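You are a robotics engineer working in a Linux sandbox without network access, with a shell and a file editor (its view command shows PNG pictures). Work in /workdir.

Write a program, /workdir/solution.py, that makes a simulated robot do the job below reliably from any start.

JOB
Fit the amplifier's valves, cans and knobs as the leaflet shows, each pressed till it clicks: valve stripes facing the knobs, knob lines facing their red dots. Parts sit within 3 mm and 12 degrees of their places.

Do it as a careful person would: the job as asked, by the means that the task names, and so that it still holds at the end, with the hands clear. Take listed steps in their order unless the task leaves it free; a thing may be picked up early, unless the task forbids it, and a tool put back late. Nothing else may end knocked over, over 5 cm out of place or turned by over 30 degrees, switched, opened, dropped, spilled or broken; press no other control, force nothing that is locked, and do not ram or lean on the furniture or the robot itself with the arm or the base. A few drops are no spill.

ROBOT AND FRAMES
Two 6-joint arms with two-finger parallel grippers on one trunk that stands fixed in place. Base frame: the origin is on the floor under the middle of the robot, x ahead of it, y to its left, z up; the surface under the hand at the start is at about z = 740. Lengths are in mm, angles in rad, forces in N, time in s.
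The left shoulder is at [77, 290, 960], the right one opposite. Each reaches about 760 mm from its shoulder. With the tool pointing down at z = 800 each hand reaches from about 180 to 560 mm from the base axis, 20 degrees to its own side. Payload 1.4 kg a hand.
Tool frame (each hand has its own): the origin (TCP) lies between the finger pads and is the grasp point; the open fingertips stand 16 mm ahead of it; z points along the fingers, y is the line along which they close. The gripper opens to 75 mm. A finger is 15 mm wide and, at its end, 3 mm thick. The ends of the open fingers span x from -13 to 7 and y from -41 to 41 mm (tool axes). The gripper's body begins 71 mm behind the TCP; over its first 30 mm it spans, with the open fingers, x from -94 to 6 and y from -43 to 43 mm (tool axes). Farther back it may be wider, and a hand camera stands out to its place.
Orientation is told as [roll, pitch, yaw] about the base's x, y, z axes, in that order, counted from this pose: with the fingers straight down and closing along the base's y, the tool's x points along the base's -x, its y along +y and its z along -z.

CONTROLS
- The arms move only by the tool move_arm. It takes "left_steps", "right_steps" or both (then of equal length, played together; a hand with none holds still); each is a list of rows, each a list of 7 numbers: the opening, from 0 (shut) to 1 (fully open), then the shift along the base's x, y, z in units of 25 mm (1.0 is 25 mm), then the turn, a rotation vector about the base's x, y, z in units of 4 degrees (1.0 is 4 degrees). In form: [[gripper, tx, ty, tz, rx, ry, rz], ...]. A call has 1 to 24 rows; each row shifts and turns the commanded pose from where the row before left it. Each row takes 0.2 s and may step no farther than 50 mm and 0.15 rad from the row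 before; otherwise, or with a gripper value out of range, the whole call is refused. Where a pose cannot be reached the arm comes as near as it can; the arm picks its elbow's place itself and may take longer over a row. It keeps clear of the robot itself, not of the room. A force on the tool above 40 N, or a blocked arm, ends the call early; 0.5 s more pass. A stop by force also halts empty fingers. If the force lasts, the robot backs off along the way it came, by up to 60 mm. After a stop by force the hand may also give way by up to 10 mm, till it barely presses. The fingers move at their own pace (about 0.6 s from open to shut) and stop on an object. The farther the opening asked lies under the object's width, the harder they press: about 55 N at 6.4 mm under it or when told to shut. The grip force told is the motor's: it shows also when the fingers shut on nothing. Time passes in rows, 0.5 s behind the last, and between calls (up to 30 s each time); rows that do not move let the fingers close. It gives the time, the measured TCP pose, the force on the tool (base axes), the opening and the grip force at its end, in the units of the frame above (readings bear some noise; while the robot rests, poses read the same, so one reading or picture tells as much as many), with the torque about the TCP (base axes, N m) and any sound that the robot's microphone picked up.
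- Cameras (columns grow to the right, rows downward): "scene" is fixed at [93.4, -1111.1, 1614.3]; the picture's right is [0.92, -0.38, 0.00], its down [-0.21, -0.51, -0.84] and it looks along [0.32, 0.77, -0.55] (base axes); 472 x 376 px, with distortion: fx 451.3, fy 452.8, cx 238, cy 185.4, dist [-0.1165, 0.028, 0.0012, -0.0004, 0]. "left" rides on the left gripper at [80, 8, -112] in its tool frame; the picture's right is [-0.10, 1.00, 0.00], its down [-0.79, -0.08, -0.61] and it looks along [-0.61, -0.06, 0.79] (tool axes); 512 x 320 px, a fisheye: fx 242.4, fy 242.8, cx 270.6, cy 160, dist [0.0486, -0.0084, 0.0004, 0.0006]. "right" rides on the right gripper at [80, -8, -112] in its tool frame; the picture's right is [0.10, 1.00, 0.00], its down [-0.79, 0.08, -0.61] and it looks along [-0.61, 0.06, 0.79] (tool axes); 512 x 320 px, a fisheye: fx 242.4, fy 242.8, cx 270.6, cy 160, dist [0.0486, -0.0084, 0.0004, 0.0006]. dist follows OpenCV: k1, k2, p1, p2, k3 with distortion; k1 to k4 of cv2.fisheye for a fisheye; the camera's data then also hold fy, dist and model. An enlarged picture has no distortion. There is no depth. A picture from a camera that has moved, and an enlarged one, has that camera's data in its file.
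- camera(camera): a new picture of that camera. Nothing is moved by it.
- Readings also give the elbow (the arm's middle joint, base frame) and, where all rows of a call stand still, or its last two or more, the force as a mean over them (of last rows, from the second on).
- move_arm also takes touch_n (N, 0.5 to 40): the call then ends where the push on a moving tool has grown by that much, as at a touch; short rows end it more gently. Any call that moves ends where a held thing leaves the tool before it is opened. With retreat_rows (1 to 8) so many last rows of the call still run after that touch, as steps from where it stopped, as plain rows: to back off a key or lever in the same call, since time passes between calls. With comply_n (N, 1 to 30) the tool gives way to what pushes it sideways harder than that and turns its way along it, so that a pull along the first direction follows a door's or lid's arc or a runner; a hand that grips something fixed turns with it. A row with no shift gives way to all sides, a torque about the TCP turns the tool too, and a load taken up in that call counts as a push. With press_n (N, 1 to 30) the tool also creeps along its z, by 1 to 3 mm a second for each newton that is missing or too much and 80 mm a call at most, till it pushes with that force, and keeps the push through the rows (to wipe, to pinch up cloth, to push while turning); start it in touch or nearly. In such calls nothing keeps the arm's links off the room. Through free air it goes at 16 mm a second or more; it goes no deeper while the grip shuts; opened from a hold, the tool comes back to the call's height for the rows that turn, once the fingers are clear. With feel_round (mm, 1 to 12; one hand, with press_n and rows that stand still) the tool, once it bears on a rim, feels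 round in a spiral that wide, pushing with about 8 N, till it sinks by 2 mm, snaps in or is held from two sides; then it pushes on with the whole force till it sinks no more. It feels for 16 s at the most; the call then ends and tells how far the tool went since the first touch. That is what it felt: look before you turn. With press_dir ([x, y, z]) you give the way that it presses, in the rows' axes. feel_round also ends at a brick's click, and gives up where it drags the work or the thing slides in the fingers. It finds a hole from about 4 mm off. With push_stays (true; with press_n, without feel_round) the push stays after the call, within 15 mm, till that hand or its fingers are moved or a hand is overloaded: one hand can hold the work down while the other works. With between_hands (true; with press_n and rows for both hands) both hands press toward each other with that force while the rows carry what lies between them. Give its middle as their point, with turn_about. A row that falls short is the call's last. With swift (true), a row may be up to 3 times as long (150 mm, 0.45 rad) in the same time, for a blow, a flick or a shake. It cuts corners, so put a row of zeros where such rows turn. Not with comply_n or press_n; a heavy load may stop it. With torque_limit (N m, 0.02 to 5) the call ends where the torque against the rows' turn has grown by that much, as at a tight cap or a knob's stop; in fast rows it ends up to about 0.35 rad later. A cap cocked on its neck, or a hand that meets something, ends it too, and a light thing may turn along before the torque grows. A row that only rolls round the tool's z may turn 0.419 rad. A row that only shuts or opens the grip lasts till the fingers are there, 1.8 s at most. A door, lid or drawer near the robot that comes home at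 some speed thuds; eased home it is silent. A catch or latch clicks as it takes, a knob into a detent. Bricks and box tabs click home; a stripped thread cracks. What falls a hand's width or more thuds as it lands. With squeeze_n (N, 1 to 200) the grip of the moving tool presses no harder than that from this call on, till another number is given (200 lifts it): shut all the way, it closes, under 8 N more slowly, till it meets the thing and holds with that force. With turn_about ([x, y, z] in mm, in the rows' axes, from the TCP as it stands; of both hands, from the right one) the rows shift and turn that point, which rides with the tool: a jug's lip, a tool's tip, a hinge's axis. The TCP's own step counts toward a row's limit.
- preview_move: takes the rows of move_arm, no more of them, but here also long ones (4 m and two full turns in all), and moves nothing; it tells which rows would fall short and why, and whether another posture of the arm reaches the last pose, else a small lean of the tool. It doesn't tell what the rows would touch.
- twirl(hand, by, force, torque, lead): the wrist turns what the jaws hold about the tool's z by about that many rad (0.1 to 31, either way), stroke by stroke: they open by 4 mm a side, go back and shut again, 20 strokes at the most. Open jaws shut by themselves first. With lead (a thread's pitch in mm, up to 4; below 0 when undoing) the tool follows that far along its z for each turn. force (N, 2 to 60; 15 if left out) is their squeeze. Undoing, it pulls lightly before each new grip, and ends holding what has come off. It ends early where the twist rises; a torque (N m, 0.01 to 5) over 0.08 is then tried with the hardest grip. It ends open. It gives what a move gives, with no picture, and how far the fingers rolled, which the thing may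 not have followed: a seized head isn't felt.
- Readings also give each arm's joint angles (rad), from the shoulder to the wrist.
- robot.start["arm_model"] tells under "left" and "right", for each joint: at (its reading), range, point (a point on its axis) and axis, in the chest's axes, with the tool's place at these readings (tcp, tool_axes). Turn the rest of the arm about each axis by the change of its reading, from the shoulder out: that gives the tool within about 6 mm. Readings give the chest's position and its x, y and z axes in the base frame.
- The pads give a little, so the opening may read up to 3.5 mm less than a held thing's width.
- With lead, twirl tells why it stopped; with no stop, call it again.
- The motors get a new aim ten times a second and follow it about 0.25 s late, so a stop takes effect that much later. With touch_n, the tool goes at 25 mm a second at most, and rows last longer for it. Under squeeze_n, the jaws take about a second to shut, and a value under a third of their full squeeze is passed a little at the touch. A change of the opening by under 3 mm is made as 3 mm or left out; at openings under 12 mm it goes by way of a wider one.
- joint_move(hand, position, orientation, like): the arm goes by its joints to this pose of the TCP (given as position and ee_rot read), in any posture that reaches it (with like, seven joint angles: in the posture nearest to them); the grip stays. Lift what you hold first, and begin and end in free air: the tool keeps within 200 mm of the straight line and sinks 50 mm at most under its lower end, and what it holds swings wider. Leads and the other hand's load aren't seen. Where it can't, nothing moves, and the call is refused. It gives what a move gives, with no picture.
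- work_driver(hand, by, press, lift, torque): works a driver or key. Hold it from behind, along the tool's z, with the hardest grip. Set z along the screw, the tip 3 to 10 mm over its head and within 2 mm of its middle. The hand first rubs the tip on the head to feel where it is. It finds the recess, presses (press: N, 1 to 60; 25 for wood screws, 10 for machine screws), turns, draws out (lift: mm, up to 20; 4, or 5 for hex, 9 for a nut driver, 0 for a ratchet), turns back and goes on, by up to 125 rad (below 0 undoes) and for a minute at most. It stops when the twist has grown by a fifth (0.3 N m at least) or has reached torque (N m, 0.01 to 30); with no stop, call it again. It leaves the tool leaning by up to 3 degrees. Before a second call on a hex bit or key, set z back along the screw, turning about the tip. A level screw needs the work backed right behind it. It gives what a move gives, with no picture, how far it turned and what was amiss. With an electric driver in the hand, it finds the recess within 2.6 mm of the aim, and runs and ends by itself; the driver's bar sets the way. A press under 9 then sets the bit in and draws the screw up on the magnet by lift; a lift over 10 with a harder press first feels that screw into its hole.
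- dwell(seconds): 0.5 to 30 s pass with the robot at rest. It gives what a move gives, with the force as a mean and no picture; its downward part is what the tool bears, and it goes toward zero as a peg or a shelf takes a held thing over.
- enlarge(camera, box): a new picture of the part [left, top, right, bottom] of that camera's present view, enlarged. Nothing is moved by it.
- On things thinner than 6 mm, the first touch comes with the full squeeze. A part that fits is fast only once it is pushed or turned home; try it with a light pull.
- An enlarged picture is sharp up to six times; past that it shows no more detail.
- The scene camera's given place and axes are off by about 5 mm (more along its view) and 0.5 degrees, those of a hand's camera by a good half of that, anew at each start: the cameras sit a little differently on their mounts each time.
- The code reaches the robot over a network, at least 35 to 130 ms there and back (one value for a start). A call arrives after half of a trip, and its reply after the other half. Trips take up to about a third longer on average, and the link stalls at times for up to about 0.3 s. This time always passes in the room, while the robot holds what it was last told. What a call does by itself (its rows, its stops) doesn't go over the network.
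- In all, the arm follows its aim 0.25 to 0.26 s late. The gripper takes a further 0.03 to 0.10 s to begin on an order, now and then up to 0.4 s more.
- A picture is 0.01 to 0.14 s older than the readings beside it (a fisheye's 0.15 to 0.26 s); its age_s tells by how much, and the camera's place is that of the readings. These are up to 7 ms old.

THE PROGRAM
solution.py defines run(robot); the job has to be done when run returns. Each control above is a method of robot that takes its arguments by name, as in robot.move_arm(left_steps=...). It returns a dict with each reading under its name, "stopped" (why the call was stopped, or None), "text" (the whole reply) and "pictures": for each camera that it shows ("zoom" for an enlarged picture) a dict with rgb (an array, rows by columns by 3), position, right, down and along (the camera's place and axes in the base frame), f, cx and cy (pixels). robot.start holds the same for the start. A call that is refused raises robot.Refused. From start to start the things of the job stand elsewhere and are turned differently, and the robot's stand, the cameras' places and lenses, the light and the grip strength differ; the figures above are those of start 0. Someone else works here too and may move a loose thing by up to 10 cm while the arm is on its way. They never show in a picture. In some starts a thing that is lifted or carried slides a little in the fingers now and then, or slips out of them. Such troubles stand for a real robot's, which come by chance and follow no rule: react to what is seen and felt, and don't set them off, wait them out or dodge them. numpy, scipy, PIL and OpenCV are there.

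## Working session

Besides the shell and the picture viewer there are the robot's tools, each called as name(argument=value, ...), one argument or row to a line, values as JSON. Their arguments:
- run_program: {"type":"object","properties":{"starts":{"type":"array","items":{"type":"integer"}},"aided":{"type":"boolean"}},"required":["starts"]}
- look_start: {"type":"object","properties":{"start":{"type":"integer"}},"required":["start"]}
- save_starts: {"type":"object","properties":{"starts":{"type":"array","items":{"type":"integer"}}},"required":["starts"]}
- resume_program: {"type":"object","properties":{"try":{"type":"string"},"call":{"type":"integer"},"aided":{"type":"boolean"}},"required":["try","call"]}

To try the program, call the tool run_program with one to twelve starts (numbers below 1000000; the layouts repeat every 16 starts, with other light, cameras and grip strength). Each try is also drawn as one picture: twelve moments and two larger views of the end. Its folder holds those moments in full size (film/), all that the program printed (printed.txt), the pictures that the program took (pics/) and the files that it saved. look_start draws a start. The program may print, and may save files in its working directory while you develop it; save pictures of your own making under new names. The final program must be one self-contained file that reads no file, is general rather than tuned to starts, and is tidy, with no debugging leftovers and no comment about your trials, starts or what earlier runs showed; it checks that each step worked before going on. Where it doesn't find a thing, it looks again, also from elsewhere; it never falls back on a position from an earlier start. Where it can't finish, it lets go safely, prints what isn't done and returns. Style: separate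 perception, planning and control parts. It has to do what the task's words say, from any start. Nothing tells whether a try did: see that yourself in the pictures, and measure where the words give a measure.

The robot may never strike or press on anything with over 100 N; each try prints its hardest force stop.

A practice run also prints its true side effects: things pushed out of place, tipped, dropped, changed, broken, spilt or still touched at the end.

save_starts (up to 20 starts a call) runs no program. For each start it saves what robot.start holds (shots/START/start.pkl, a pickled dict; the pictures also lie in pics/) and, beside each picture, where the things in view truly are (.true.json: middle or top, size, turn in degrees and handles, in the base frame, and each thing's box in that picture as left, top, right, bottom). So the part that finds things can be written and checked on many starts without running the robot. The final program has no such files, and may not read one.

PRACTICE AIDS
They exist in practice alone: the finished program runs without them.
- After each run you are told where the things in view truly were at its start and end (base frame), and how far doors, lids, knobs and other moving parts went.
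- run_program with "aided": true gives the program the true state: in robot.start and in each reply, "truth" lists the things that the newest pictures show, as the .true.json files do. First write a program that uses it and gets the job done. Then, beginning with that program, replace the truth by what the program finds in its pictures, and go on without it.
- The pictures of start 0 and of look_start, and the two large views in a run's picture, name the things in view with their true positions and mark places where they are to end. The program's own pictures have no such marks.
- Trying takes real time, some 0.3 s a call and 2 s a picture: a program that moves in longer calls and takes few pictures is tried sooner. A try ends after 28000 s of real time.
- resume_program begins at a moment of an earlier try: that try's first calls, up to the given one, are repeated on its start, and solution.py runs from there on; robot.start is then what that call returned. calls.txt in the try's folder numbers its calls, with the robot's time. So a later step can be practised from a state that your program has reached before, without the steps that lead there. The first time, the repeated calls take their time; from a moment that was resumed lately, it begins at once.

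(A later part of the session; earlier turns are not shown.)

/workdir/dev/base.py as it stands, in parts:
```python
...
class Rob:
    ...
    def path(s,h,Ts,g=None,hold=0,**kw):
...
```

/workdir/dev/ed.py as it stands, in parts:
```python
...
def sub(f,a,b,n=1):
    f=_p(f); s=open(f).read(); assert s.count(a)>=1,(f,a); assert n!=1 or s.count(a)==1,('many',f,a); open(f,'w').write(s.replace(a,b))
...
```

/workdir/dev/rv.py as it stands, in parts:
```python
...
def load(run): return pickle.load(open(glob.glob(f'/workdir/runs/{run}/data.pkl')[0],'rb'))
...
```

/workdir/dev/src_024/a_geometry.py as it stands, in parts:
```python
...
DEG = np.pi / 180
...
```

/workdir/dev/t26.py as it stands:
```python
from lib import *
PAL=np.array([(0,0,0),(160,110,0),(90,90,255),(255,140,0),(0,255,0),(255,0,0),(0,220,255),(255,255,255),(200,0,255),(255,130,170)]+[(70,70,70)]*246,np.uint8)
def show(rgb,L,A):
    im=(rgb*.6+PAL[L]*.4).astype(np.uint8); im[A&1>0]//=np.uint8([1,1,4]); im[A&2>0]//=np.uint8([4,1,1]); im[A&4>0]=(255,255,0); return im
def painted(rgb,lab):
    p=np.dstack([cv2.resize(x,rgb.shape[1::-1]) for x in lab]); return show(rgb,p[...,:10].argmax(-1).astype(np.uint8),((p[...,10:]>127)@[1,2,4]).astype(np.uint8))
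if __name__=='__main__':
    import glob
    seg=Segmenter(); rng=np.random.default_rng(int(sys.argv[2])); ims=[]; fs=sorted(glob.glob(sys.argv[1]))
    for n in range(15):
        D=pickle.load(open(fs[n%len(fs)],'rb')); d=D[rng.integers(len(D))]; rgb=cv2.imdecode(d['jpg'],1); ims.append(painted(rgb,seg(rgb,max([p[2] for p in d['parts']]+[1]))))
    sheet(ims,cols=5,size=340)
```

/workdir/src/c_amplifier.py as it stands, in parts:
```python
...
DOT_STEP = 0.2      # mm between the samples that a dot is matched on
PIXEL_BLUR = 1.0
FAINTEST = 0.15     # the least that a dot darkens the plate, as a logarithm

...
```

```bash
cd /workdir && cat src/g_job.py
```

```text
class Rig:
    """Moves the arms through the scene and looks at it. At most one part is held at a time."""

    def __init__(self, robot):
        self.scene = Scene()
        self.calibration = self.scene.calibration
        self.arms = Arms(robot, self.calibration)
        self.rng = np.random.default_rng(0)
        self.holder = self.part = self.grasp = None

    def hold(self, hand, part, grasp):
        self.holder, self.part, self.grasp = hand, part, grasp

    def held(self):
        """The held part, at the pose that the readings give."""
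        self.part.pose = self.arms.tool(self.holder) @ inverse(self.grasp)
        return self.part

    def carried(self, hand):
        balls = hand_balls(hand, self.arms.width(hand))
        return np.vstack([balls, part_balls(self.part.kind, inverse(self.grasp))]) if hand == self.holder else balls

    def arm(self, hand, tools=()):
        """Balls that cover an arm where it is and at the tool poses."""
        q = [self.arms.joints(hand)] + [self.calibration.joints(hand, T)[0] for T in tools]
        centres, radii = arm_balls(self.calibration, hand, np.array(q), self.carried(hand))
        return centres.reshape(-1, 3), np.tile(radii, len(q))

    def body(self, hand):
        """Balls that cover an arm without what it holds."""
        return arm_balls(self.calibration, hand, self.arms.joints(hand), hand_balls(hand, self.arms.width(hand)))

    def room(self, hand, other_tools=()):
        return Room(self.calibration, hand, self.scene.obstacles(), self.arm(OTHER[hand], other_tools))

    def rooms_alone(self, without=None):
        """Each arm's room with the other arm out of the way."""
        return {hand: Room(self.calibration, hand, self.scene.obstacles(without)) for hand in HANDS}

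    def go(self, hand, q):
        path = plan_trip(self.room(hand), self.arms.joints(hand), q, self.carried(hand), self.rng)
        if not path and OTHER[hand] != self.holder and self.park(OTHER[hand]):
            path = plan_trip(self.room(hand), self.arms.joints(hand), q, self.carried(hand), self.rng)
        if not path:
            raise Trouble(f"the {hand} arm finds no clear way")
        self.arms.follow(hand, path, rest=2)

    def go_to(self, hand, tool):
        q, margin = self.calibration.joints(hand, tool)
        if margin < 0.01:
            raise Trouble(f"the {hand} arm cannot reach its goal")
        self.go(hand, q)

    def park(self, hand):
        """Takes an arm out of the way; tells whether it had to move."""
        q = self.calibration.joints(hand, pose(turn(2, 0.5 * SIDE[hand]) @ TOOL_DOWN, (250, 400 * SIDE[hand], 960)))[0]
        if joint_travel(q, self.arms.joints(hand)) < 30:
            return False
        path = plan_trip(self.room(hand), self.arms.joints(hand), q, self.carried(hand), self.rng)
        if not path:
            raise Trouble(f"the {hand} arm finds no way to its resting place")
        self.arms.follow(hand, path)
        return True

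    def make_way(self, hand, tools):
        """Parks the other arm if it is near where this one is going."""
        centres, radii = self.arm(hand, tools)
        count = len(radii) // (len(tools) + 1)
        if ball_gap(centres[count:], radii[count:], *self.arm(OTHER[hand])) < 60:
            self.park(OTHER[hand])

    def escape(self, hand):
        """Draws a hand out from among things."""
        room, carried = self.room(hand), self.carried(hand)
        for _ in range(2):
            if room.clearance(self.arms.joints(hand)[None], carried)[0] < 10:
                tool = plan_escape(room, self.arms.tool(hand), carried)
                if tool is not None:
                    self.arms.slide(hand, tool, 8)

    def look(self, hand, target, radius, search=False):
        view = self.arms.look(hand, target, radius)
        view.balls = tuple(np.concatenate([own[:SEEN_BALLS], other]) for own, other in zip(self.body(hand), self.body(OTHER[hand])))
        view.labels = self.scene.segmenter(view.rgb, view.scale(target))
        view.on_plate = self.scene.fix_on_plate(view, search)
        return view

    def move_to_view(self, hand, target, distances, earlier, worth=None, other_tools=(), flattest=25):
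        """Takes a camera to a new view of the target; tells whether there was one."""
        solids, balls = self.scene.solids(), self.body(OTHER[hand])
        worth = worth or (lambda eyes: 4 * clear_share(eyes, target + 80 * CIRCLE[::30] + 20 * UP, solids, balls))
        q = plan_view(self.room(hand, other_tools), self.arms.joints(hand), self.carried(hand),
                      target, distances, earlier, worth, self.rng, flattest)
        if q is None:
            return False
        try:
            self.go(hand, q)
        except Trouble as trouble:
            print(f"Leaving out a view: {trouble}.")
            self.escape(hand)
            return False
        return True

    def move_to_part(self, hand, part, earlier, other_tools=(), mark=2.0, flattest=15):
        """Takes a camera to a new view of a part."""
        solids, balls = self.scene.solids(part), self.body(OTHER[hand])
        if len(other_tools):
            q = self.calibration.joints(OTHER[hand], other_tools[0])[0]
            balls = arm_balls(self.calibration, OTHER[hand], q, hand_balls(OTHER[hand], self.arms.width(OTHER[hand])))
        return self.move_to_view(hand, part.middle, (150, 330), earlier,
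                                 lambda eyes: sight_worth(part, eyes, solids, balls, mark), other_tools, flattest)

    def find_amplifier(self, hand, count):
        """Views of the amplifier's plate, which also calibrate the arm."""
        views, placed = [], 0
        self.park(OTHER[hand])
        for attempt in range(count + 8):
            if placed or (self.calibration.places and attempt == 0):
                target, radius, distances = self.calibration.amplifier[:3, 3], 150, (200, 300)
            else:
                target, radius, distances = np.array([470, 0, PLATE_Z]) + 100 * CIRCLE[attempt * 137 % 360] * (attempt > 1), 210, (260, 330)
            if self.move_to_view(hand, target, distances, views, flattest=40 if placed else 55):
                views.append(self.look(hand, target, radius, search=True))
                placed += views[-1].on_plate
            if placed == count:
                return views
        raise Trouble("the amplifier is not to be seen")

    def scan(self, hand, views):
        """Adds views until all of a hand's side of the table has been seen."""
        mine = []
        for _ in range(12):
            target, seen = self.scene.least_seen(views, SIDE[hand])
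            if seen > 2.2:
                break
            if self.move_to_view(hand, target, (260, 400), mine[-3:], flattest=35):
                mine.append(self.look(hand, target, 210))
                views.append(mine[-1])
        for side in (-1, 1) * (self.scene.leaflet is None):
            target = np.array([780, 130 * side + 60 * SIDE[hand], 860])
            if self.move_to_view(hand, target, (380, 520), [], flattest=15):
                views.append(self.look(hand, target, 330))

    def survey(self):
        """Looks over the whole table."""
        views = []
        for hand in HANDS:
            views += self.find_amplifier(hand, 2 if self.scene.explored else 6)
            self.scan(hand, views)
        for view in views:
            if not view.on_plate:
                view.move_to(self.calibration.camera(view))
            view.slack = 1.5
        self.scene.map(views)


class Fitter(Rig):
    """The skills of the job, each of which checks that it worked."""

    def __init__(self, robot):
        super().__init__(robot)
        self.shunned = []   # tool poses of picks that came to nothing

    def examine(self, part, hand):
        """Looks closely at a loose part and at what is round it."""
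        views, middle = [], part.middle
        self.make_way(hand, [pose(TOOL_DOWN, middle * [0.7, 1, 1] + 120 * UP)])
        for _ in range(3):
            if self.move_to_part(hand, part, views):
                views.append(self.look(hand, middle, 105))
        self.scene.revise_near(views, middle)
        if part not in self.scene.loose:
            raise Trouble(f"a {part.kind.name} is not where it was")
        return views

    def choose(self, kind):
        """The part of a kind to fit next, its place, and the hand that should pick it."""
        if not self.scene.loose_parts(kind):
            self.survey()
        parts, places = self.scene.loose_parts(kind)[:3], self.scene.open_places(kind)
        if not parts:
            raise Trouble(f"no {kind.name} is to be seen")
        picks = {}
        for part, place in itertools.product(parts, places):
            rooms = self.rooms_alone(part)
            values = grasp_values(rooms, kind, self.scene.home(kind, place))
            picks[part, place] = min((plan_pick(rooms[hand], part, values[hand], self.shunned) for hand in HANDS),
                                     key=lambda pick: pick.cost)

        def total(choice):
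            rest = [pick.cost for (part, place), pick in picks.items() if part is not choice[0] and place != choice[1]]
            return 1.01 * min(picks[choice].cost, 50) + min(rest + [40])

        part, place = min(picks, key=total)
        return part, place, picks[part, place].hand or HANDS[int(part.middle[1] < 0)]

    def pick_up(self, part, place, hand):
        views, kind = self.examine(part, hand), part.kind
        rooms = self.rooms_alone(part)
        values = grasp_values(rooms, kind, self.scene.home(kind, place))
        pick = plan_pick(rooms[hand], part, values[hand], self.shunned)
        if pick.hand is None:
            raise Trouble(f"the {hand} hand cannot get at a {kind.name}")
        self.make_way(hand, pick.way)
        self.arms.set_opening(hand, pick.opening)
        self.go_to(hand, pick.way[0])
        way = self.sight_in(hand, part, views, pick.way)
        self.shunned.append(way[-1])
        for tool in [backed_off(way[1], 22), backed_off(way[1], 8), *way[1:]]:
            self.arms.reach(hand, tool, 6, 1.5, 3)
        if np.linalg.norm(self.arms.miss(hand, way[-1])) > 4:
            raise Trouble(f"the {hand} hand is held up on its way to a {kind.name}")
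        self.scene.loose.remove(part)
        part.may_have_rolled(10 if part.lying else 2)
        self.grip(hand, part, pick.grasp)
        self.arms.slide(hand, shifted(self.arms.tool(hand), 30 * UP), 8)
        self.check_grip()
        self.shunned.pop()

    def sight_in(self, hand, part, views, way):
        """The way to a part, corrected by a last look from where it begins."""
        view = self.look(hand, part.middle, 0.5 * part.kind.top + 35)
        solids = self.scene.solids(part)
        for earlier in views:
            earlier.slack = max(earlier.slack, 1.2)
        view.slack = 0.2
        T = fit_outlines(outlines_of(part.kind), part.pose, views + [view], solids, near_pose(part.kind, part.pose, 3, 0.03))[0]
        score, sight = agreement(part.kind, T[None], [view], solids)
        pad = apply(way[-1], PAD)
        shift = apply(T @ inverse(part.pose), pad) - pad
        if sight[0] > 0.25 and score[0] < 0.5 or np.linalg.norm(shift) > 5:
            raise Trouble(f"a {part.kind.name} has moved")
        part.pose = shifted(part.pose, shift)
        return shifted(way, shift)

    def grip(self, hand, part, grasp):
        self.arms.shut(hand)
        self.hold(hand, part, grasp)
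        self.check_grip()

    def gripping(self, hand, kind):
        return 0.6 * kind.width_at(kind.top - 6) < self.arms.width(hand) < kind.width + 4

    def check_grip(self):
        if not self.gripping(self.holder, self.part.kind):
            raise Trouble(f"the {self.holder} hand has no proper hold of a {self.part.kind.name}")

    def look_at_held(self, hand):
        part = self.held()
        return self.look(hand, part.middle, 0.5 * part.kind.top + 60)

    def measure_held(self, views, play):
        """Learns from views how the held part sits in the fingers."""
        part, tool, solids = self.held(), self.arms.tool(self.holder), self.scene.solids()
        T, score, sight = fit_held(part.kind, part.pose, tool, views, solids, play)
        if sight > 0.2 and score < 0.45:
            raise Trouble(f"the {part.kind.name} does not sit in the {self.holder} hand as it should")
        part.pose = T
        read_mark(part, views, solids)
        self.grasp = inverse(part.pose) @ tool

    def inspect(self):
        """Finds out how the held part sits and where its mark is."""
        hand = self.holder
        views = [self.look_at_held(hand)]
        self.measure_held(views, 1)
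        for _ in range(3):
            if self.part.oriented(16):
                break
            q = plan_showing(self.rooms_alone()[hand], self.arms.joints(hand), self.part, self.grasp, self.rng)
            if q is not None:
                self.make_way(hand, [self.calibration.tool(hand, q)])
                self.go(hand, q)
            views = [self.look_at_held(hand)]
            if self.move_to_part(OTHER[hand], self.held(), [], mark=12, flattest=-20):
                views.append(self.look_at_held(OTHER[hand]))
                views[-1].slack = 2.0
            self.measure_held(views, 2)

    def homes(self, place):
        """The poses at which the held part would be home."""
        home = self.scene.home(self.part.kind, place)
        return home @ pose(turn(2, np.arange(0, 360, 10 if self.part.kind.facing is None else 360) * DEG))

    def bring_home(self, place):
        """Fits the held part, after passing it between the hands until one can."""
        kind, rooms = self.part.kind, self.rooms_alone()
        values = grasp_values(rooms, kind, self.scene.home(kind, place))
        for _ in range(6):
            self.inspect()
            homes = self.homes(place)
            costs = fit_costs(rooms[self.holder], kind, homes[0], inverse(homes[0]) @ homes @ self.grasp)
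            direct = costs.min() if self.part.oriented(16) else np.inf
            meeting = Meeting(np.inf)
            if direct > HANDOVER_COST + 1:
                meeting = plan_meeting(rooms, kind, self.holder, self.grasp,
                                       expected_values(self.part, values[OTHER[self.holder]]), self.rng)
            if np.isfinite(direct) and direct <= meeting.cost:
                return self.fit(place, homes[np.argmin(costs)])
            if not np.isfinite(meeting.cost):
                break
            self.hand_over(meeting)
        self.put_down()
        raise Trouble(f"no hand could take the {kind.name} to its place")

    def hand_over(self, meeting):
        giver, taker, part, kind = self.holder, OTHER[self.holder], self.part, self.part.kind
        self.make_way(giver, [self.calibration.tool(giver, meeting.giver)])
        self.go(giver, meeting.giver)
        self.arms.set_opening(taker, open_width(kind))
        views = [self.look_at_held(giver)]
        if self.move_to_part(taker, self.held(), views, mark=0, flattest=-20):
            views.append(self.look_at_held(taker))
        self.go_to(taker, backed_off(self.held().pose @ meeting.grasp, 60))
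        views.append(self.look_at_held(taker))
        for view in views:
            view.slack = 3.0 if view.hand == giver else 1.0
        views[-1].slack = 0.2
        planned, solids = self.held().pose, self.scene.solids()
        T, score, _ = fit_held(kind, planned, self.arms.tool(giver), views, solids, 3)
        tool = T @ meeting.grasp
        if score < 0.5 or np.linalg.norm(apply(tool, PAD) - apply(planned @ meeting.grasp, PAD)) > 7:
            self.grasp = inverse(T) @ self.arms.tool(giver)
            raise Trouble(f"the {kind.name} has slid in the {giver} hand")
        for back in (30, 12, 0):
            self.arms.reach(taker, backed_off(tool, back), 8, 1.5, 3)
        grasp = centred(inverse(T) @ self.arms.tool(taker))
        self.arms.shut(taker)
        if not self.gripping(taker, kind):
            self.arms.set_opening(taker, open_width(kind))
            self.arms.slide(taker, backed_off(tool, 60))
            raise Trouble(f"the {taker} hand missed the {kind.name}")
        self.arms.set_opening(giver, open_width(kind))
        self.hold(taker, part, grasp)
        part.may_have_rolled(2)
        self.arms.slide(giver, backed_off(self.arms.tool(giver), 60), 10)
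        self.check_grip()

    def above(self, home, height):
        return shifted(home, height * UP) @ self.grasp

    def height(self):
        return self.held().pose[2, 3] - PLATE_Z

    def fit(self, place, home):
        """Lines the held part up over its place with both cameras, lets it in and presses it home."""
        hand, helper, kind = self.holder, OTHER[self.holder], self.part.kind
        low, high = kind.rim + 6, kind.hover + 8
        way = [self.above(home, low), self.above(home, 0), self.above(home, high), backed_off(self.above(home, 0), 45)]
        self.make_way(hand, way)
        self.go_to(hand, self.above(home, high))
        self.arms.clicked()
        watchers = [hand]
        if self.move_to_part(helper, Part(kind, shifted(home, low * UP), self.part.odds), [self.look_at_held(hand)], way):
            watchers.append(helper)
        self.align(watchers, home, 3)
        self.arms.reach(hand, self.above(home, high - 2), 6, 1.5)
        for miss in SEARCH:
            aim = nudged(home, miss)
            self.arms.slide(hand, self.above(aim, low), 6, 0.4)
            self.align(watchers, home, 1.5)
            if self.let_in(aim):
                break
        else:
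            self.arms.slide(hand, self.above(home, high), 6)
            raise Trouble(f"the {kind.name} does not go into its place")
        self.press()
        self.scene.fitted.append((kind, place))
        self.let_go(open_width(kind) - 4)

    def align(self, watchers, home, play):
        """Measures the held part against the plate."""
        views = [self.look_at_held(hand) for hand in watchers]
        if not any(view.on_plate for view in views):
            raise Trouble("the amplifier is not where it was")
        self.measure_held(views, play)
        if not np.isfinite(fit_costs(self.rooms_alone()[self.holder], self.part.kind, home, self.grasp[None])[0]):
            raise Trouble(f"the {self.part.kind.name} cannot be fitted as it is held")

    def let_in(self, home):
        """Lowers the held part gently, correcting it on the way; tells whether it went in."""
        hand, rim = self.holder, self.part.kind.rim
        tip = apply(inverse(self.grasp), -rim / 2 * UP)
        for height in (rim + 3.5, rim + 2, rim + 1.5):
            self.arms.slide(hand, self.above(home, height), 3, 0.4)
            if np.linalg.norm(self.arms.miss(hand, self.above(home, height), tip)[:2]) < 0.7:
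                break
        for height, stuck in ((rim - 7, rim - 2.5), (0, 5.5)):
            self.arms.slide(hand, self.above(home, height), 3)
            if self.height() > stuck:
                self.arms.push(hand, 6)
            if self.height() > stuck:
                self.arms.slide(hand, self.above(home, rim + 9), 5)
                return False
        return True

    def press(self):
        """Presses the held part down, harder each time, until it clicks."""
        q = self.arms.joints(self.holder)
        self.make_way(self.holder, self.calibration.tool(
            self.holder, q + np.array([[0.5], [1]]) * HARDEST_PRESS * pressing_lead(self.holder, q)))
        for force in PRESSES:
            self.arms.push(self.holder, force)
            if self.arms.clicked():
                return
        raise Trouble(f"the {self.part.kind.name} does not click")

    def let_go(self, opening):
        hand = self.holder
        self.arms.set_opening(hand, opening)
        self.hold(None, None, None)
        self.arms.slide(hand, backed_off(self.arms.tool(hand), 45), 10)

    def put_down(self):
        """Sets the held part down on a free piece of the table."""
        hand, part = self.holder, self.part
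        tool = plan_rest(self.rooms_alone()[hand], part.kind, self.grasp, self.rng)
        if tool is None:
            raise Trouble(f"there is nowhere to set the {part.kind.name} down")
        self.make_way(hand, [tool, shifted(tool, 30 * UP)])
        self.go_to(hand, shifted(tool, 30 * UP))
        self.arms.slide(hand, shifted(tool, 8 * UP), 6, 0.5)
        self.arms.slide(hand, tool, 3)
        self.scene.loose.append(Part(part.kind, self.held().pose))
        self.let_go(open_width(part.kind))

    def recover(self):
        """Gets both hands clear after trouble, keeping hold of a part if one is still held."""
        self.arms.wait()
        if self.holder and not self.gripping(self.holder, self.part.kind):
            hand, kind = self.holder, self.part.kind
            fallen = self.held().middle * [1, 1, 0] + 765 * UP
            self.scene.loose.append(Part(kind, pose(p=fallen - kind.middle)))
            self.hold(None, None, None)
            self.arms.set_opening(hand, max(open_width(kind), self.arms.width(hand) + 8))
        for hand in sorted(HANDS, key=lambda hand: hand == self.holder):
            self.escape(hand)

    def fit_next(self, kind):
        """Fits one more part of a kind, trying again after trouble."""
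        place, trouble, count = None, None, len(self.scene.fitted)
        for _ in range(ATTEMPTS):
            try:
                if trouble:
                    self.recover()
                if len(self.scene.fitted) > count:
                    return
                if not self.holder:
                    part, place, hand = self.choose(kind)
                    self.pick_up(part, place, hand)
                return self.bring_home(place)
            except Trouble as error:
                trouble = error
                print(f"Trying again: {trouble}.")
        raise trouble

    def finish(self):
        """Leaves nothing in the hands and takes them clear."""
        for _ in range(3):
            try:
                self.recover()
                if self.holder:
                    self.put_down()
                for hand in HANDS:
                    self.park(hand)
                return
            except Trouble as trouble:
                print(f"While clearing the hands: {trouble}.")


SEEN_BALLS = 70
ATTEMPTS = 8
PRESSES = (12, 18, 24, 29, 34, 38, 38)
SEARCH = np.array([(0, 0, 0), (0, 0, 0), (1.3, 0, 0), (-1.3, 0, 0), (0, 1.3, 0), (0, -1.3, 0), (0, 0, 10), (0, 0, -10)]) \
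    @ np.array([(1, 0, 0, 0, 0, 0), (0, 1, 0, 0, 0, 0), (0, 0, 0, 0, 0, DEG)])


def run(robot):
    fitter = Fitter(robot)
    try:
        fitter.survey()
        for kind in KINDS:
            for _ in kind.places:
                fitter.fit_next(kind)
    except Trouble as trouble:
        print(f"Stopping: {trouble}.")
    fitter.finish()
    missing = [kind.name for kind in KINDS for _ in fitter.scene.open_places(kind)]
    print("Not fitted: " + ", ".join(missing) + "." if missing else "All parts are fitted and have clicked home.")
```

```bash
cd /workdir && cat dev/t45.py dev/oracle.py dev/rv.py dev/ed.py; cat dev/t24.py; tail -2 dev/net4.log
```

```text
import lib
from rv import *
def views(r,n=3):
    D=load(r); cal=Calibration(); cal.terms,cal.places=D['cal']; seen=[]
    for i,d in enumerate(D['views']):
        key=(len(d['fitted']),d['hand'])
        if d['tag'].endswith('align') and seen.count(key)<n:
            seen.append(key); v=mk(d,False); v.move_to(cal.camera(v)); v.i=i; T=d['held'][3]@inverse(d['held'][2])
            sol=amplifier_solids(cal.amplifier)[1:]+[s for k,p in d['fitted'] for s in part_solids(KN[k],seat(KN[k],p,cal.amplifier))]+part_solids(KN[d['held'][1]],T)
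            v.idx=np.flatnonzero(in_sight(v,apply(cal.amplifier,DOTS),sol)); v.c0=inverse(cal.amplifier)@v.camera; v.p=apply(inverse(d['amp'])@T,np.zeros(3)); v.r=r; yield v
if __name__=='__main__':
    V=[v for r in sys.argv[1:] for v in views(r,2)]
    for blur,faint,vis in ((1,.15,0),(1,.15,1),(.7,.15,1),(1.4,.15,1),(1,.05,1),(1,.3,1)):
        lib.PIXEL_BLUR,lib.FAINTEST=blur,faint; t=time.time(); F=[track_plate(v,v.c0,Calibration.SCATTER*3,*[v.idx]*vis) for v in V]; n=np.array([len(f.dots) if f else 0 for f in F]); e=[np.linalg.norm(apply(f.camera@inverse(v.c0),v.p)-v.p) for f,v in zip(F,V) if f]
        print(blur,faint,vis,'none',(n==0).sum(),'of',len(n),'mean',n.mean().round(1),'vis',np.mean([len(v.idx) for v in V]).round(1),'err',np.percentile(e,[50,90,100]),round((time.time()-t)/len(V),2))

AMPS=pickle.load(open('/workdir/dev/amps.pkl','rb'))
def true_frame():
    A=min(AMPS.values(),key=lambda A:np.linalg.norm(A[:3]-G.amp[:3])); return G.fitter.calibration.amplifier@inverse(A if np.linalg.norm(A-G.amp)<3 else G.amp)
def true_of(kind,T):
    W=true_frame(); c=apply(T,(0,0,ZC[kind.name[:4]])); ts=[t for t in G.truth or [] if t['name']==kind.name]
    if not ts: return None
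    t=min(ts,key=lambda t:np.linalg.norm(apply(W,np.array(t['centre'],float))-c)); return apply(W,np.array(t['centre'],float)),t['tilt']*DEG,t['yaw']*DEG+np.arctan2(W[1,0],W[0,0])
def oracle_fit(kind,T,tool,views,solids,play):
    tr=true_of(kind,T); zc=(0,0,ZC[kind.name[:4]])
    if tr is None or np.linalg.norm(tr[0]-apply(T,zc))>45: return T,0.,1.
    c,tilt,yaw=tr; T0=T; s=1. if any(v.on_plate for v in views) and len(views)>1 else 2.
    def prior(M,k=1):
        p=inverse(tool)@M; return np.r_[(apply(M,zc)-c)/s*k,(np.arccos(np.clip(M[2,2],-1,1))-tilt)/.015*k if tilt>.03 else 0,M[:2,2]/.015*k*(tilt<=.03),near_pose(kind,T0,3,.08)(M),apply(p,kind.middle)[1]/1.5,p[1,2]/.04]
    T=nudged(T,least_squares(lambda x:prior(nudged(T0,x)),np.zeros(6),x_scale=[1,1,1,.02,.02,.02]).x); T1=T
    T,share,_,per=fit_part(kind,T,views,solids,lambda M:prior(M,2),(1.4,1,.7,.5,.4,.4))
    P('oracle',[v.index for v in views],'dead->truth',difference(T0@pose(p=zc),T1@pose(p=zc))[:5]*D6[:5],'->edges',difference(T1@pose(p=zc),T@pose(p=zc))[:5]*D6[:5],f'{share:.2f}')
    for v in views: G.views[v.index]['oracle']=T
    return T,.9,1.
fit_held=oracle_fit
_read_mark=read_mark
def read_mark(part,views,solids):
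    _read_mark(part,views,solids); tr=true_of(part.kind,part.pose)
    if part.kind.facing and tr and tr[1]<.3 and np.linalg.norm(tr[0]-part.middle)<16:
        d=wrapped(tr[2]+part.kind.facing-np.arctan2(part.pose[1,0],part.pose[0,0]))
        if abs(d)>6*DEG and part.oriented(16): P('mark was off',round(d/DEG))
        part.pose=part.pose@pose(turn(2,d)); part.odds=np.eye(360)[0]; part.may_have_rolled(2)
_inspect=Fitter.inspect
def inspect(s):
    _inspect(s); hand=s.holder
    for _ in range(1):
        odds=np.roll(np.exp(-np.abs(np.arange(360)-180)/10.),s.rng.integers(360)); parts,cost=meeting_poses(s.rooms_alone()[hand],s.part.kind,s.grasp,s.rng)
        if not len(parts): break
        q=s.calibration.joints(hand,parts@s.grasp)[0]; q=q[np.argmin(cost+joint_travel(s.arms.joints(hand),q)/300+s.rng.uniform(0,1,len(q)))]
        s.make_way(hand,[s.calibration.tool(hand,q)]); s.go(hand,q); views=[s.look_at_held(hand)]
        for _ in range(2):
            if s.move_to_part(OTHER[hand],s.held(),views,mark=0,flattest=-20): views.append(s.look_at_held(OTHER[hand])); views[-1].slack=2.
        s.measure_held(views,4)
Fitter.inspect=inspect

LAY=pickle.load(open('/workdir/dev/layouts.pkl','rb')); KN={k.name:k for k in KINDS}
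_map=Scene.map
def smap(s,views):
    first=not s.explored; _map(s,views)
    if first:
        L=min(LAY.values(),key=lambda L:np.linalg.norm(L['amp']-G.amp)); W=true_frame()
        P('leaf err',None if s.leaflet is None else difference(W@L['leaf'],s.leaflet)[[0,1,5]]*[1,1,57],'boards',[min(np.linalg.norm((W@b)[:3,3]-x[:3,3]) for b in L['boards']).round(1) for x in s.boards]); s.leaflet=W@L['leaf']; s.boards=[W@b for b in L['boards']]
        for n,T in [p[:2] for p in L['parts']]:
            p=Part(KN[n],W@T)
            if not any(q.kind is p.kind and np.linalg.norm(q.middle-p.middle)<15 for q in s.loose):
                P('MISSED',n,p.middle); s.loose=[q for q in s.loose if not overlap(p,q)]
                if len(s.loose_parts(p.kind))<len(p.kind.places): s.loose.append(p)
Scene.map=smap
"""python dev/rv.py RUN "idx" [cols size mode]"""
import os; os.environ['OMP_NUM_THREADS']=os.environ['OPENBLAS_NUM_THREADS']='1'
from lib import *
from t26 import painted
import glob
KN={k.name:k for k in KINDS}; seg=Segmenter(); ZC={'rect':35,'powe':36,'driv':23,'scre':34.5,'volu':9,'tone':9}
def load(run): return pickle.load(open(glob.glob(f'/workdir/runs/{run}/data.pkl')[0],'rb'))
def mk(d,labels=True):
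    v=View(dict(rgb=np.ascontiguousarray(cv2.imdecode(d['jpg'],1)[...,::-1]),f=d['f'],cx=d['centre'][0],cy=d['centre'][1]),d['camera']); v.balls=d['balls']; v.hand=d['hand']; v.on_plate=d['on_plate']; v.q,v.lag=d['q'],d['lag']; v.d=d
    if labels: v.labels=seg(v.rgb,d['scale'])
    return v
def wire(v,kind,T,im,col):
    for cloud,label,side in outlines_of(kind):
        if side==0 or label==TOP:
            P,N=hull_points(v,T,cloud,2.5 if side==0 else 1.5)
            for p in v.project(apply(T,P)): cv2.circle(im,tuple(int(a*16) for a in np.clip(p,-999,999)),16,col,-1,cv2.LINE_AA,4)
if __name__=='__main__':
    D=load(sys.argv[1]); idx=list(eval(sys.argv[2])); mode=sys.argv[5] if len(sys.argv)>5 else 'p'; ims=[]
    for i in idx:
        d=D['views'][i]; v=mk(d); g=(255*(v.rgb/255.)**.7).astype(np.uint8); im=painted(g,v.labels) if 'p' in mode else g
        if 'w' in mode:
            if d['held']: wire(v,KN[d['held'][1]],d['held'][3]@inverse(d['held'][2]),im,(255,255,0))
            for n,T,_ in d['loose']:
                if v.scale(T[:3,3])<6: wire(v,KN[n],T,im,(0,255,0))
        ims.append(im)
    sheet(ims,cols=int(sys.argv[3]) if len(sys.argv)>3 else 4,size=int(sys.argv[4]) if len(sys.argv)>4 else 384,labels=[f"{i} {D['views'][i]['hand'][0]} {D['views'][i]['tag'].split('/')[-1]}" for i in idx])
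def _p(f): return f if '/' in f else '/workdir/src/'+f+'.py'
def sub(f,a,b,n=1):
    f=_p(f); s=open(f).read(); assert s.count(a)>=1,(f,a); assert n!=1 or s.count(a)==1,('many',f,a); open(f,'w').write(s.replace(a,b))
def between(f,a,b,new):
    f=_p(f); s=open(f).read(); i=s.index(a); j=s.index(b,i+1) if b else len(s); open(f,'w').write(s[:i]+new+s[j:])
import os; os.environ['OMP_NUM_THREADS']=os.environ['OPENBLAS_NUM_THREADS']='1'
from fitlib import *
L=pickle.load(open('dev/layouts.pkl','rb')); cal=Calibration(); cal.terms={h:cal.EXPECTED*0 for h in HANDS}; rng=np.random.default_rng(0)
for S in eval(sys.argv[1]):
    l=L[S]; parts=[(KN[n],T) for n,T in l['parts']]; base=amplifier_solids(l['amp'])+[board_solid(b) for b in l['boards']]+[leaflet_solid(l['leaf'])]; done=[]; out=[]; t=time.time()
    for kind in KINDS:
        mine=[p for p in parts if p[0] is kind]; places=list(kind.places)
        mine.sort(key=lambda p:-p[1][1,3]); places.sort(key=lambda p:-seat(kind,p,l['amp'])[1,3])
        for p,pl in zip(mine,places):
            parts=[x for x in parts if x is not p]; st=seat(kind,pl,l['amp']); sol=base+[s for k,T in parts+done for s in part_solids(k,T)]; rooms={h:Room(cal,h,sol) for h in HANDS}; done.append((kind,st))
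            if len(sys.argv)>2 and kind.name[:2] not in sys.argv[2]: continue
            val=grasp_values(rooms,kind,st); part=Part(kind,p[1])
            if p[1][2,2]>.9: part.odds=np.eye(360)[0]; part.may_have_rolled(2)
            pk=min((plan_pick(rooms[h],part,val[h],[]) for h in HANDS),key=lambda x:x.cost)
            s=f"{kind.name[:2]}{np.degrees(np.arccos(np.clip(p[1][2,2],-1,1))):.0f}:"
            if pk.hand is None: out.append(s+'NOPICK'); continue
            tool=pk.way[-1]; c=stay_cost(rooms[pk.hand],kind,p[1],tool[None],pk.opening,30)[0]; sw=distance(p[1]@pk.grasp,tool)[1]/DEG; s+=f"{pk.hand[0]}{c:.1f}"+(f"W{pk.cost:.1f}" if len(pk.way)>2 else '')+(f"s{sw:.0f}" if sw>1 else '')+(f"e{np.degrees(np.arcsin(abs(tool[2,1]))):.0f}" if abs(tool[2,1])>.2 else ''); h,G=pk.hand,pk.grasp
            for n in range(4):
                f=fit_costs(rooms[h],kind,st,(pose(turn(2,np.arange(24)*15*DEG)) if kind is CAN else np.eye(4)[None])@G).min()
                m=plan_meeting(rooms,kind,h,G,val[OTHER[h]],rng) if f>3.5 else Meeting(np.inf)
                if f<=m.cost: s+=f">F{f:.1f}"; break
                s+=f">H{m.cost:.1f}"; h,G=OTHER[h],m.grasp
            if s.count('>H')>(p[1][2,2]<.9) or f>3 or c>2: out.append(s)
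    print(S,f'{time.time()-t:.0f}s',*out,flush=True)
2503 78258
500 90 [0.5638 0.0248 0.017  0.0073]
```

```bash
cd /workdir && sed -i 's/for blur,faint,vis in (.*/for blur,faint,vis in ((.7,.15,0),(.5,.15,0),(.35,.15,0),(.5,.5,0),(.5,1.5,0)):/' dev/t45.py && cd dev && time python t45.py 024_start11 024_start5 024_start2; ls ../runs | tail -20
```

```text
0.7 0.15 0 none 9 of 120 mean 12.3 vis 10.9 err [0.76 1.79 2.46] 0.22
0.5 0.15 0 none 9 of 120 mean 12.4 vis 10.9 err [0.76 1.79 2.46] 0.22
0.35 0.15 0 none 9 of 120 mean 12.5 vis 10.9 err [0.76 1.79 2.46] 0.22
0.5 0.5 0 none 12 of 120 mean 11.2 vis 10.9 err [0.77 1.84 2.46] 0.24
0.5 1.5 0 none 94 of 120 mean 1.6 vis 10.9 err [0.85 1.36 1.68] 0.16
017_start45
017_start46
017_start47
017_start59
018_start11
018_start5
019_start0
019_start11
019_start2
019_start5
020_start11
021_start11
022_start11
022_start5
023_start11
023_start5
024_start0
024_start11
024_start2
024_start5
real	2m8.142s
user	1m31.995s
sys	0m0.098s
```

```bash
cd /workdir && cat dev/lg.sh; dev/lg.sh 024_start0 | grep -v "oracle\|fit_held" | grep -n -i "trouble\|leaving\|no clear" | cut -c1-200 | head -50; for s in 2 5 11; do echo == $s; dev/lg.sh 024_start$s | grep -i "trouble" | cut -c1-160| head -30; done
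```

```text
#!/bin/bash
cut -c1-${W:-170} /workdir/runs/$1/out.txt | grep -v "^ *File\|^  *\^\|^    [a-z]" | grep -v ">> [a-z_]* stops so far: [0-9]*$" | grep -v "pick_up $\|recover $" | sed 's/  */ /g'
9: 239 #97 pick_up TROUBLE the left hand is held up on its way to a rectifier valve
39: 631 #304 put_down TROUBLE there is nowhere to set the rectifier valve down
40: 631 #304 bring_home TROUBLE there is nowhere to set the rectifier valve down
66: 1090 #536 put_down TROUBLE there is nowhere to set the rectifier valve down
67: 1090 #536 bring_home TROUBLE there is nowhere to set the rectifier valve down
98: 1563 #762 sight_in TROUBLE a power valve has moved
99: 1563 #762 pick_up TROUBLE a power valve has moved
102: 1588 #774 sight_in TROUBLE a power valve has moved
103: 1588 #774 pick_up TROUBLE a power valve has moved
106: 1612 #785 sight_in TROUBLE a power valve has moved
107: 1612 #785 pick_up TROUBLE a power valve has moved
110: 1636 #795 sight_in TROUBLE a power valve has moved
111: 1636 #795 pick_up TROUBLE a power valve has moved
115: 1676 #815 pick_up TROUBLE the left hand is held up on its way to a power valve
118: 1711 #827 pick_up TROUBLE the right arm finds no clear way
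121: 1735 #836 pick_up TROUBLE the right arm finds no clear way
124: 1760 #845 pick_up TROUBLE the right arm finds no clear way
== 2
 703 #310 put_down TROUBLE there is nowhere to set the rectifier valve down
 703 #310 bring_home TROUBLE there is nowhere to set the rectifier valve down
 1085 #489 put_down TROUBLE there is nowhere to set the rectifier valve down
 1085 #489 bring_home TROUBLE there is nowhere to set the rectifier valve down
 1164 #527 pick_up TROUBLE the left arm finds no clear way
 1791 #825 put_down TROUBLE there is nowhere to set the power valve down
 1791 #825 bring_home TROUBLE there is nowhere to set the power valve down
 2235 #1042 put_down TROUBLE there is nowhere to set the power valve down
 2235 #1042 bring_home TROUBLE there is nowhere to set the power valve down
 2761 #1283 put_down TROUBLE there is nowhere to set the power valve down
 2761 #1283 bring_home TROUBLE there is nowhere to set the power valve down
 3246 #1507 put_down TROUBLE there is nowhere to set the power valve down
 3246 #1507 bring_home TROUBLE there is nowhere to set the power valve down
 3837 #1796 examine TROUBLE a screening can is not where it was
 3837 #1796 pick_up TROUBLE a screening can is not where it was
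 3867 #1805 examine TROUBLE a screening can is not where it was
 3867 #1805 pick_up TROUBLE a screening can is not where it was
== 5
 398 #175 examine TROUBLE a power valve is not where it was
 398 #175 pick_up TROUBLE a power valve is not where it was
 933 #432 bring_home TROUBLE no hand could take the power valve to its place
 1452 #687 bring_home TROUBLE no hand could take the power valve to its place
 2285 #1117 fit TROUBLE the driver valve does not go into its place
 2285 #1117 bring_home TROUBLE the driver valve does not go into its place
 2425 #1209 fit TROUBLE the driver valve does not go into its place
 2425 #1209 bring_home TROUBLE the driver valve does not go into its place
 2575 #1302 fit TROUBLE the driver valve does not go into its place
 2575 #1302 bring_home TROUBLE the driver valve does not go into its place
 2668 #1361 fit TROUBLE the driver valve cannot be fitted as it is held
 2668 #1361 bring_home TROUBLE the driver valve cannot be fitted as it is held
 2736 #1403 fit TROUBLE the driver valve cannot be fitted as it is held
 2736 #1403 bring_home TROUBLE the driver valve cannot be fitted as it is held
 2856 #1480 fit TROUBLE the driver valve cannot be fitted as it is held
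 2856 #1480 bring_home TROUBLE the driver valve cannot be fitted as it is held
 3073 #1598 examine TROUBLE a screening can is not where it was
 3073 #1598 pick_up TROUBLE a screening can is not where it was
 3457 #1793 fit TROUBLE the volume knob cannot be fitted as it is held
 3457 #1793 bring_home TROUBLE the volume knob cannot be fitted as it is held
 3646 #1901 fit TROUBLE the volume knob cannot be fitted as it is held
 3646 #1901 bring_home TROUBLE the volume knob cannot be fitted as it is held
 3697 #1932 fit TROUBLE the volume knob cannot be fitted as it is held
 3697 #1932 bring_home TROUBLE the volume knob cannot be fitted as it is held
 3802 #1994 fit TROUBLE the volume knob cannot be fitted as it is held
 3802 #1994 bring_home TROUBLE the volume knob cannot be fitted as it is held
 3886 #2045 fit TROUBLE the volume knob cannot be fitted as it is held
 3886 #2045 bring_home TROUBLE the volume knob cannot be fitted as it is held
 4028 #2118 fit TROUBLE the left arm finds no clear way
 4028 #2118 bring_home TROUBLE the left arm finds no clear way
== 11
 531 #242 pick_up TROUBLE the left hand is held up on its way to a driver valve
 1452 #700 fit TROUBLE the volume knob cannot be fitted as it is held
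 1452 #700 bring_home TROUBLE the volume knob cannot be fitted as it is held
 1594 #766 fit TROUBLE the volume knob cannot be fitted as it is held
 1594 #766 bring_home TROUBLE the volume knob cannot be fitted as it is held
 1625 #782 fit TROUBLE the volume knob cannot be fitted as it is held
 1625 #782 bring_home TROUBLE the volume knob cannot be fitted as it is held
 1664 #805 fit TROUBLE the volume knob cannot be fitted as it is held
 1664 #805 bring_home TROUBLE the volume knob cannot be fitted as it is held
 1708 #829 fit TROUBLE the volume knob cannot be fitted as it is held
 1708 #829 bring_home TROUBLE the volume knob cannot be fitted as it is held
 1768 #862 fit TROUBLE the volume knob cannot be fitted as it is held
 1768 #862 bring_home TROUBLE the volume knob cannot be fitted as it is held
```

```bash
cd /workdir && python - <<'E'
import sys; sys.path.insert(0,'dev')
from ed import *
sub('c_amplifier','PIXEL_BLUR = 1.0\n','PIXEL_BLUR = 0.6\n')
E
dev/lg.sh 024_start0 | grep -v "oracle\|fit_held" | sed -n '92,128p' | cut -c1-200;  dev/lg.sh 024_start2 | grep -v "oracle\|fit_held" | grep -B4 -A3 "no clear way" | cut -c1-200;  dev/lg.sh 024_start5 | grep -v "oracle\|fit_held" | grep -B6 -A3 "no clear way" | cut -c1-200
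```

```text
 1526 #748 push: 18N z 1.3
 1528 #749 push: 24N z 1.4
 1528 #750 >> move_arm heard: snap
 1531 #750 push: 29N z 0.1
 1534 #752 examine power valve left [590.8 317.6 750.4]
 1556 #759 examine: v[250, 251, 252] [588.9 318.9 755.1] err[-0.3 2.9 -0.3] tilt 86/90 oriented False n=9
 1563 #762 sight_in TROUBLE a power valve has moved
 1563 #762 pick_up TROUBLE a power valve has moved
 1566 #764 examine power valve left [588.9 318.9 755.1]
 1581 #771 examine: v[254, 255, 256] [587.5 321.2 752.3] err[-2.6 5.2 -3.3] tilt 84/90 oriented False n=9
 1588 #774 sight_in TROUBLE a power valve has moved
 1588 #774 pick_up TROUBLE a power valve has moved
 1589 #775 examine power valve left [587.5 321.2 752.3]
 1605 #782 examine: v[258, 259, 260] [587.7 320.5 754.6] err[-1.5 4.5 -0.6] tilt 88/90 oriented False n=9
 1612 #785 sight_in TROUBLE a power valve has moved
 1612 #785 pick_up TROUBLE a power valve has moved
 1613 #786 examine power valve left [587.7 320.5 754.6]
 1628 #792 examine: v[262, 263, 264] [590.5 318.5 754.4] err[ 1.2 2.5 -0.8] tilt 89/90 oriented False n=9
 1636 #795 sight_in TROUBLE a power valve has moved
 1636 #795 pick_up TROUBLE a power valve has moved
 1637 #796 examine power valve left [590.5 318.5 754.4]
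 1656 #803 examine: v[266, 267, 268] [597.4 321.2 754.8] err[ 1.2 5.2 -0.5] tilt 88/90 oriented False n=9
 1661 #806 sight_in: v269 shift [-1.3 -0.6 0.6] err[-0.1 4.6 0.1] tilt 88/90
 1676 #815 pick_up TROUBLE the left hand is held up on its way to a power valve
 1680 #817 examine power valve right [ 648.7 -403.9 753.9]
 1698 #825 examine: v[270, 271, 272] [ 646.9 -402.8 755.3] err[0.4 2. 0.3] tilt 90/90 oriented False n=9
 1711 #827 pick_up TROUBLE the right arm finds no clear way
 1717 #828 examine power valve right [ 646.9 -402.8 755.3]
 1732 #835 examine: v[273, 274, 275] [ 648.6 -402.5 754.5] err[ 2.1 2.3 -0.6] tilt 89/90 oriented False n=9
 1735 #836 pick_up TROUBLE the right arm finds no clear way
 1740 #837 examine power valve right [ 648.6 -402.5 754.5]
 1758 #844 examine: v[276, 277, 278] [ 648. -402.6 755.5] err[1.5 2.2 0.5] tilt 90/90 oriented False n=9
 1760 #845 pick_up TROUBLE the right arm finds no clear way
 1769 #847 cpu 146 views 279
 1139 #518 >> move_arm heard: snap
 1142 #518 push: 24N z 0.8
 1146 #520 examine power valve left [570.6 256.2 800.9]
 1161 #526 examine: v[169, 170, 171] [570. 254.1 800.9] err[ 2.3 -1.7 -0.1] tilt 0/0 roll -0 oriented True n=9
 1164 #527 pick_up TROUBLE the left arm finds no clear way
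 1169 #528 examine power valve left [570. 254.1 800.9]
 1183 #534 examine: v[172, 173, 174] [570.1 254.3 800.8] err[ 2.3 -1.4 -0.2] tilt 0/0 roll -0 oriented True n=9
 1192 #537 sight_in: v175 shift [-0.8 0.5 -0.6] err[ 1.6 -0.9 -0.8] tilt 0/0 roll -0
 3969 #2093 examine tone knob left [455.5 287.5 765.6]
 3985 #2099 examine: v[624, 625, 626] [455.2 288.7 765.7] err[ 1.5 1.1 -1.3] tilt 0/0 roll -0 oriented True n=2
 3991 #2102 sight_in: v627 shift [-0.1 2.1 0.4] err[ 1.4 3.1 -0.8] tilt 0/0 roll -0
 4001 #2108 grip: width 23.2 miss [-0.7 0.5 -1. ]
 4003 #2110 inspect: oriented True 1.00
 4018 #2117 fit tone knob left z [ 3.4 -3.3 -8.8] cost 2.1
 4028 #2118 fit TROUBLE the left arm finds no clear way
 4028 #2118 bring_home TROUBLE the left arm finds no clear way
 4034 #2120 inspect: oriented True 0.99
 4046 #2126 fit tone knob left z [ 3.5 -3.3 -8.8] cost 2.0
 4072 #2140 fit TROUBLE the tone knob cannot be fitted as it is held
```

```bash
cd /workdir/dev && python rv.py 024_start0 "[250,251,252,253,257,261,269,278]" 4 400 pw; tail -1 net4.log
```

```text
1500 317 [0.6176 0.0268 0.0164 0.0073]
```

View /workdir/view/a.png

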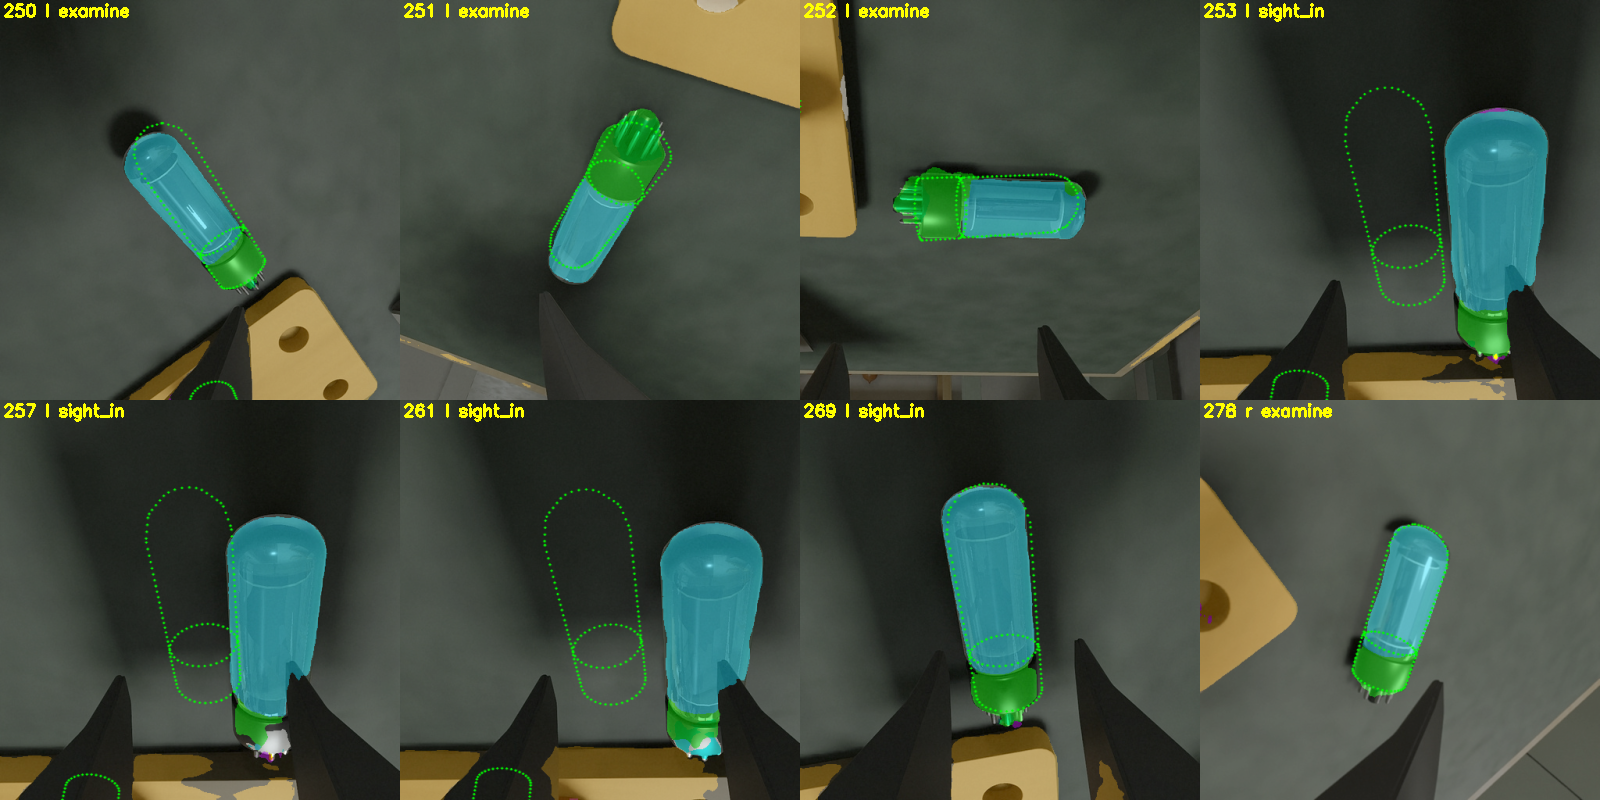

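```bash
cd /workdir/dev && cat > t46.py <<'E'
from rv import *
D=load('024_start0')
for i in (250,251,252,253,257,261,265,269):
    d=D['views'][i]; print(i,d['tag'],(d['q']/DEG).round(1),(d['lag']/DEG).round(1),d['f'],d['centre'],d['camera'][:3,3].round(),d['call'],[t['centre'] for t in d['truth'] if t['name']=='power valve'])
E
python t46.py; grep -n "" ../runs/024_start0/calls.txt | sed -n '757,764p' | cut -c1-250; ls ../runs/024_start0 ../runs/024_start0/pics | head -30
```

```text
250 examine [  -2.9   41.    69.5   45.7   74.1 -110.4] [ 0.1 -0.5  1.  -0.5 -0.4 -0.2] 605.6 [417.5 458.3] [608. 423. 999.] 754 [[597.0, 305.0, 755.0], [648.0, -414.0, 755.0]]
251 examine [  5.2  54.5  45.7  60.9 109.7 112.5] [ 0.2 -0.4  1.3 -0.6  0.5  0.5] 602.3 [ 68.1 458.4] [620. 159. 971.] 757 [[597.0, 305.0, 755.0], [648.0, -414.0, 755.0]]
252 examine [  5.   10.8 120.    7.1  94.9  16.1] [ 0.1 -0.9  0.7 -0.2 -0.3  0.2] 700.9 [175.7 515.4] [340. 260. 923.] 759 [[597.0, 305.0, 755.0], [648.0, -414.0, 755.0]]
253 sight_in [ -1.1  70.8  28.6  74.6  76.9 -88.9] [ 0.  -0.1  2.2 -0.3 -0.1  0.2] 590.8 [282.1 422.7] [601. 421. 911.] 762 [[595.0, 305.0, 755.0], [648.0, -414.0, 755.0]]
257 sight_in [ -0.4  70.1  31.6  73.3  79.1 -86.7] [-0.1 -0.5  2.2 -1.3 -0.3  0.1] 575.8 [260.4 415.2] [594. 417. 908.] 774 [[597.0, 305.0, 755.0], [648.0, -414.0, 755.0]]
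261 sight_in [ -2.1  71.1  28.   74.3  75.3 -89. ] [ 0.3 -0.9  4.  -0.6  0.1  0.1] 597.6 [296.8 416.9] [601. 430. 908.] 785 [[597.0, 305.0, 755.0], [648.0, -414.0, 755.0]]
265 sight_in [  4.   72.8  23.4  73.9  89.2 -82.9] [ 0.2 -0.1  5.5  0.1  0.   0.2] 622.7 [335.9 436.2] [607. 389. 941.] 795 [[597.0, 305.0, 755.0], [648.0, -414.0, 755.0]]
269 sight_in [  4.2  59.9  56.   51.3  90.5 -82.7] [ 0.3 -1.  -0.2  2.1  0.4  0.6] 549.4 [265.7 381.5] [585. 389. 913.] 806 [[604.0, 305.0, 755.0], [648.0, -414.0, 755.0]]
757:757 1551.6 s enlarge
758:758 1555.7 s move_arm
759:759 1555.7 s enlarge
760:760 1558.1 s move_arm
761:761 1562.9 s move_arm
762:762 1563.0 s enlarge
763:763 1564.1 s dwell
764:764 1566.5 s move_arm
../runs/024_start0:
calls.txt
data.pkl
film
film.png
out.txt
pics
printed.txt
solution.py

../runs/024_start0/pics:
000_left.json
000_left.png
000_right.json
000_right.png
000_scene.json
000_scene.png
004_zoom.json
004_zoom.png
008_zoom.json
008_zoom.png
012_zoom.json
012_zoom.png
015_zoom.json
015_zoom.png
019_zoom.json
019_zoom.png
023_zoom.json
023_zoom.png
027_zoom.json
```

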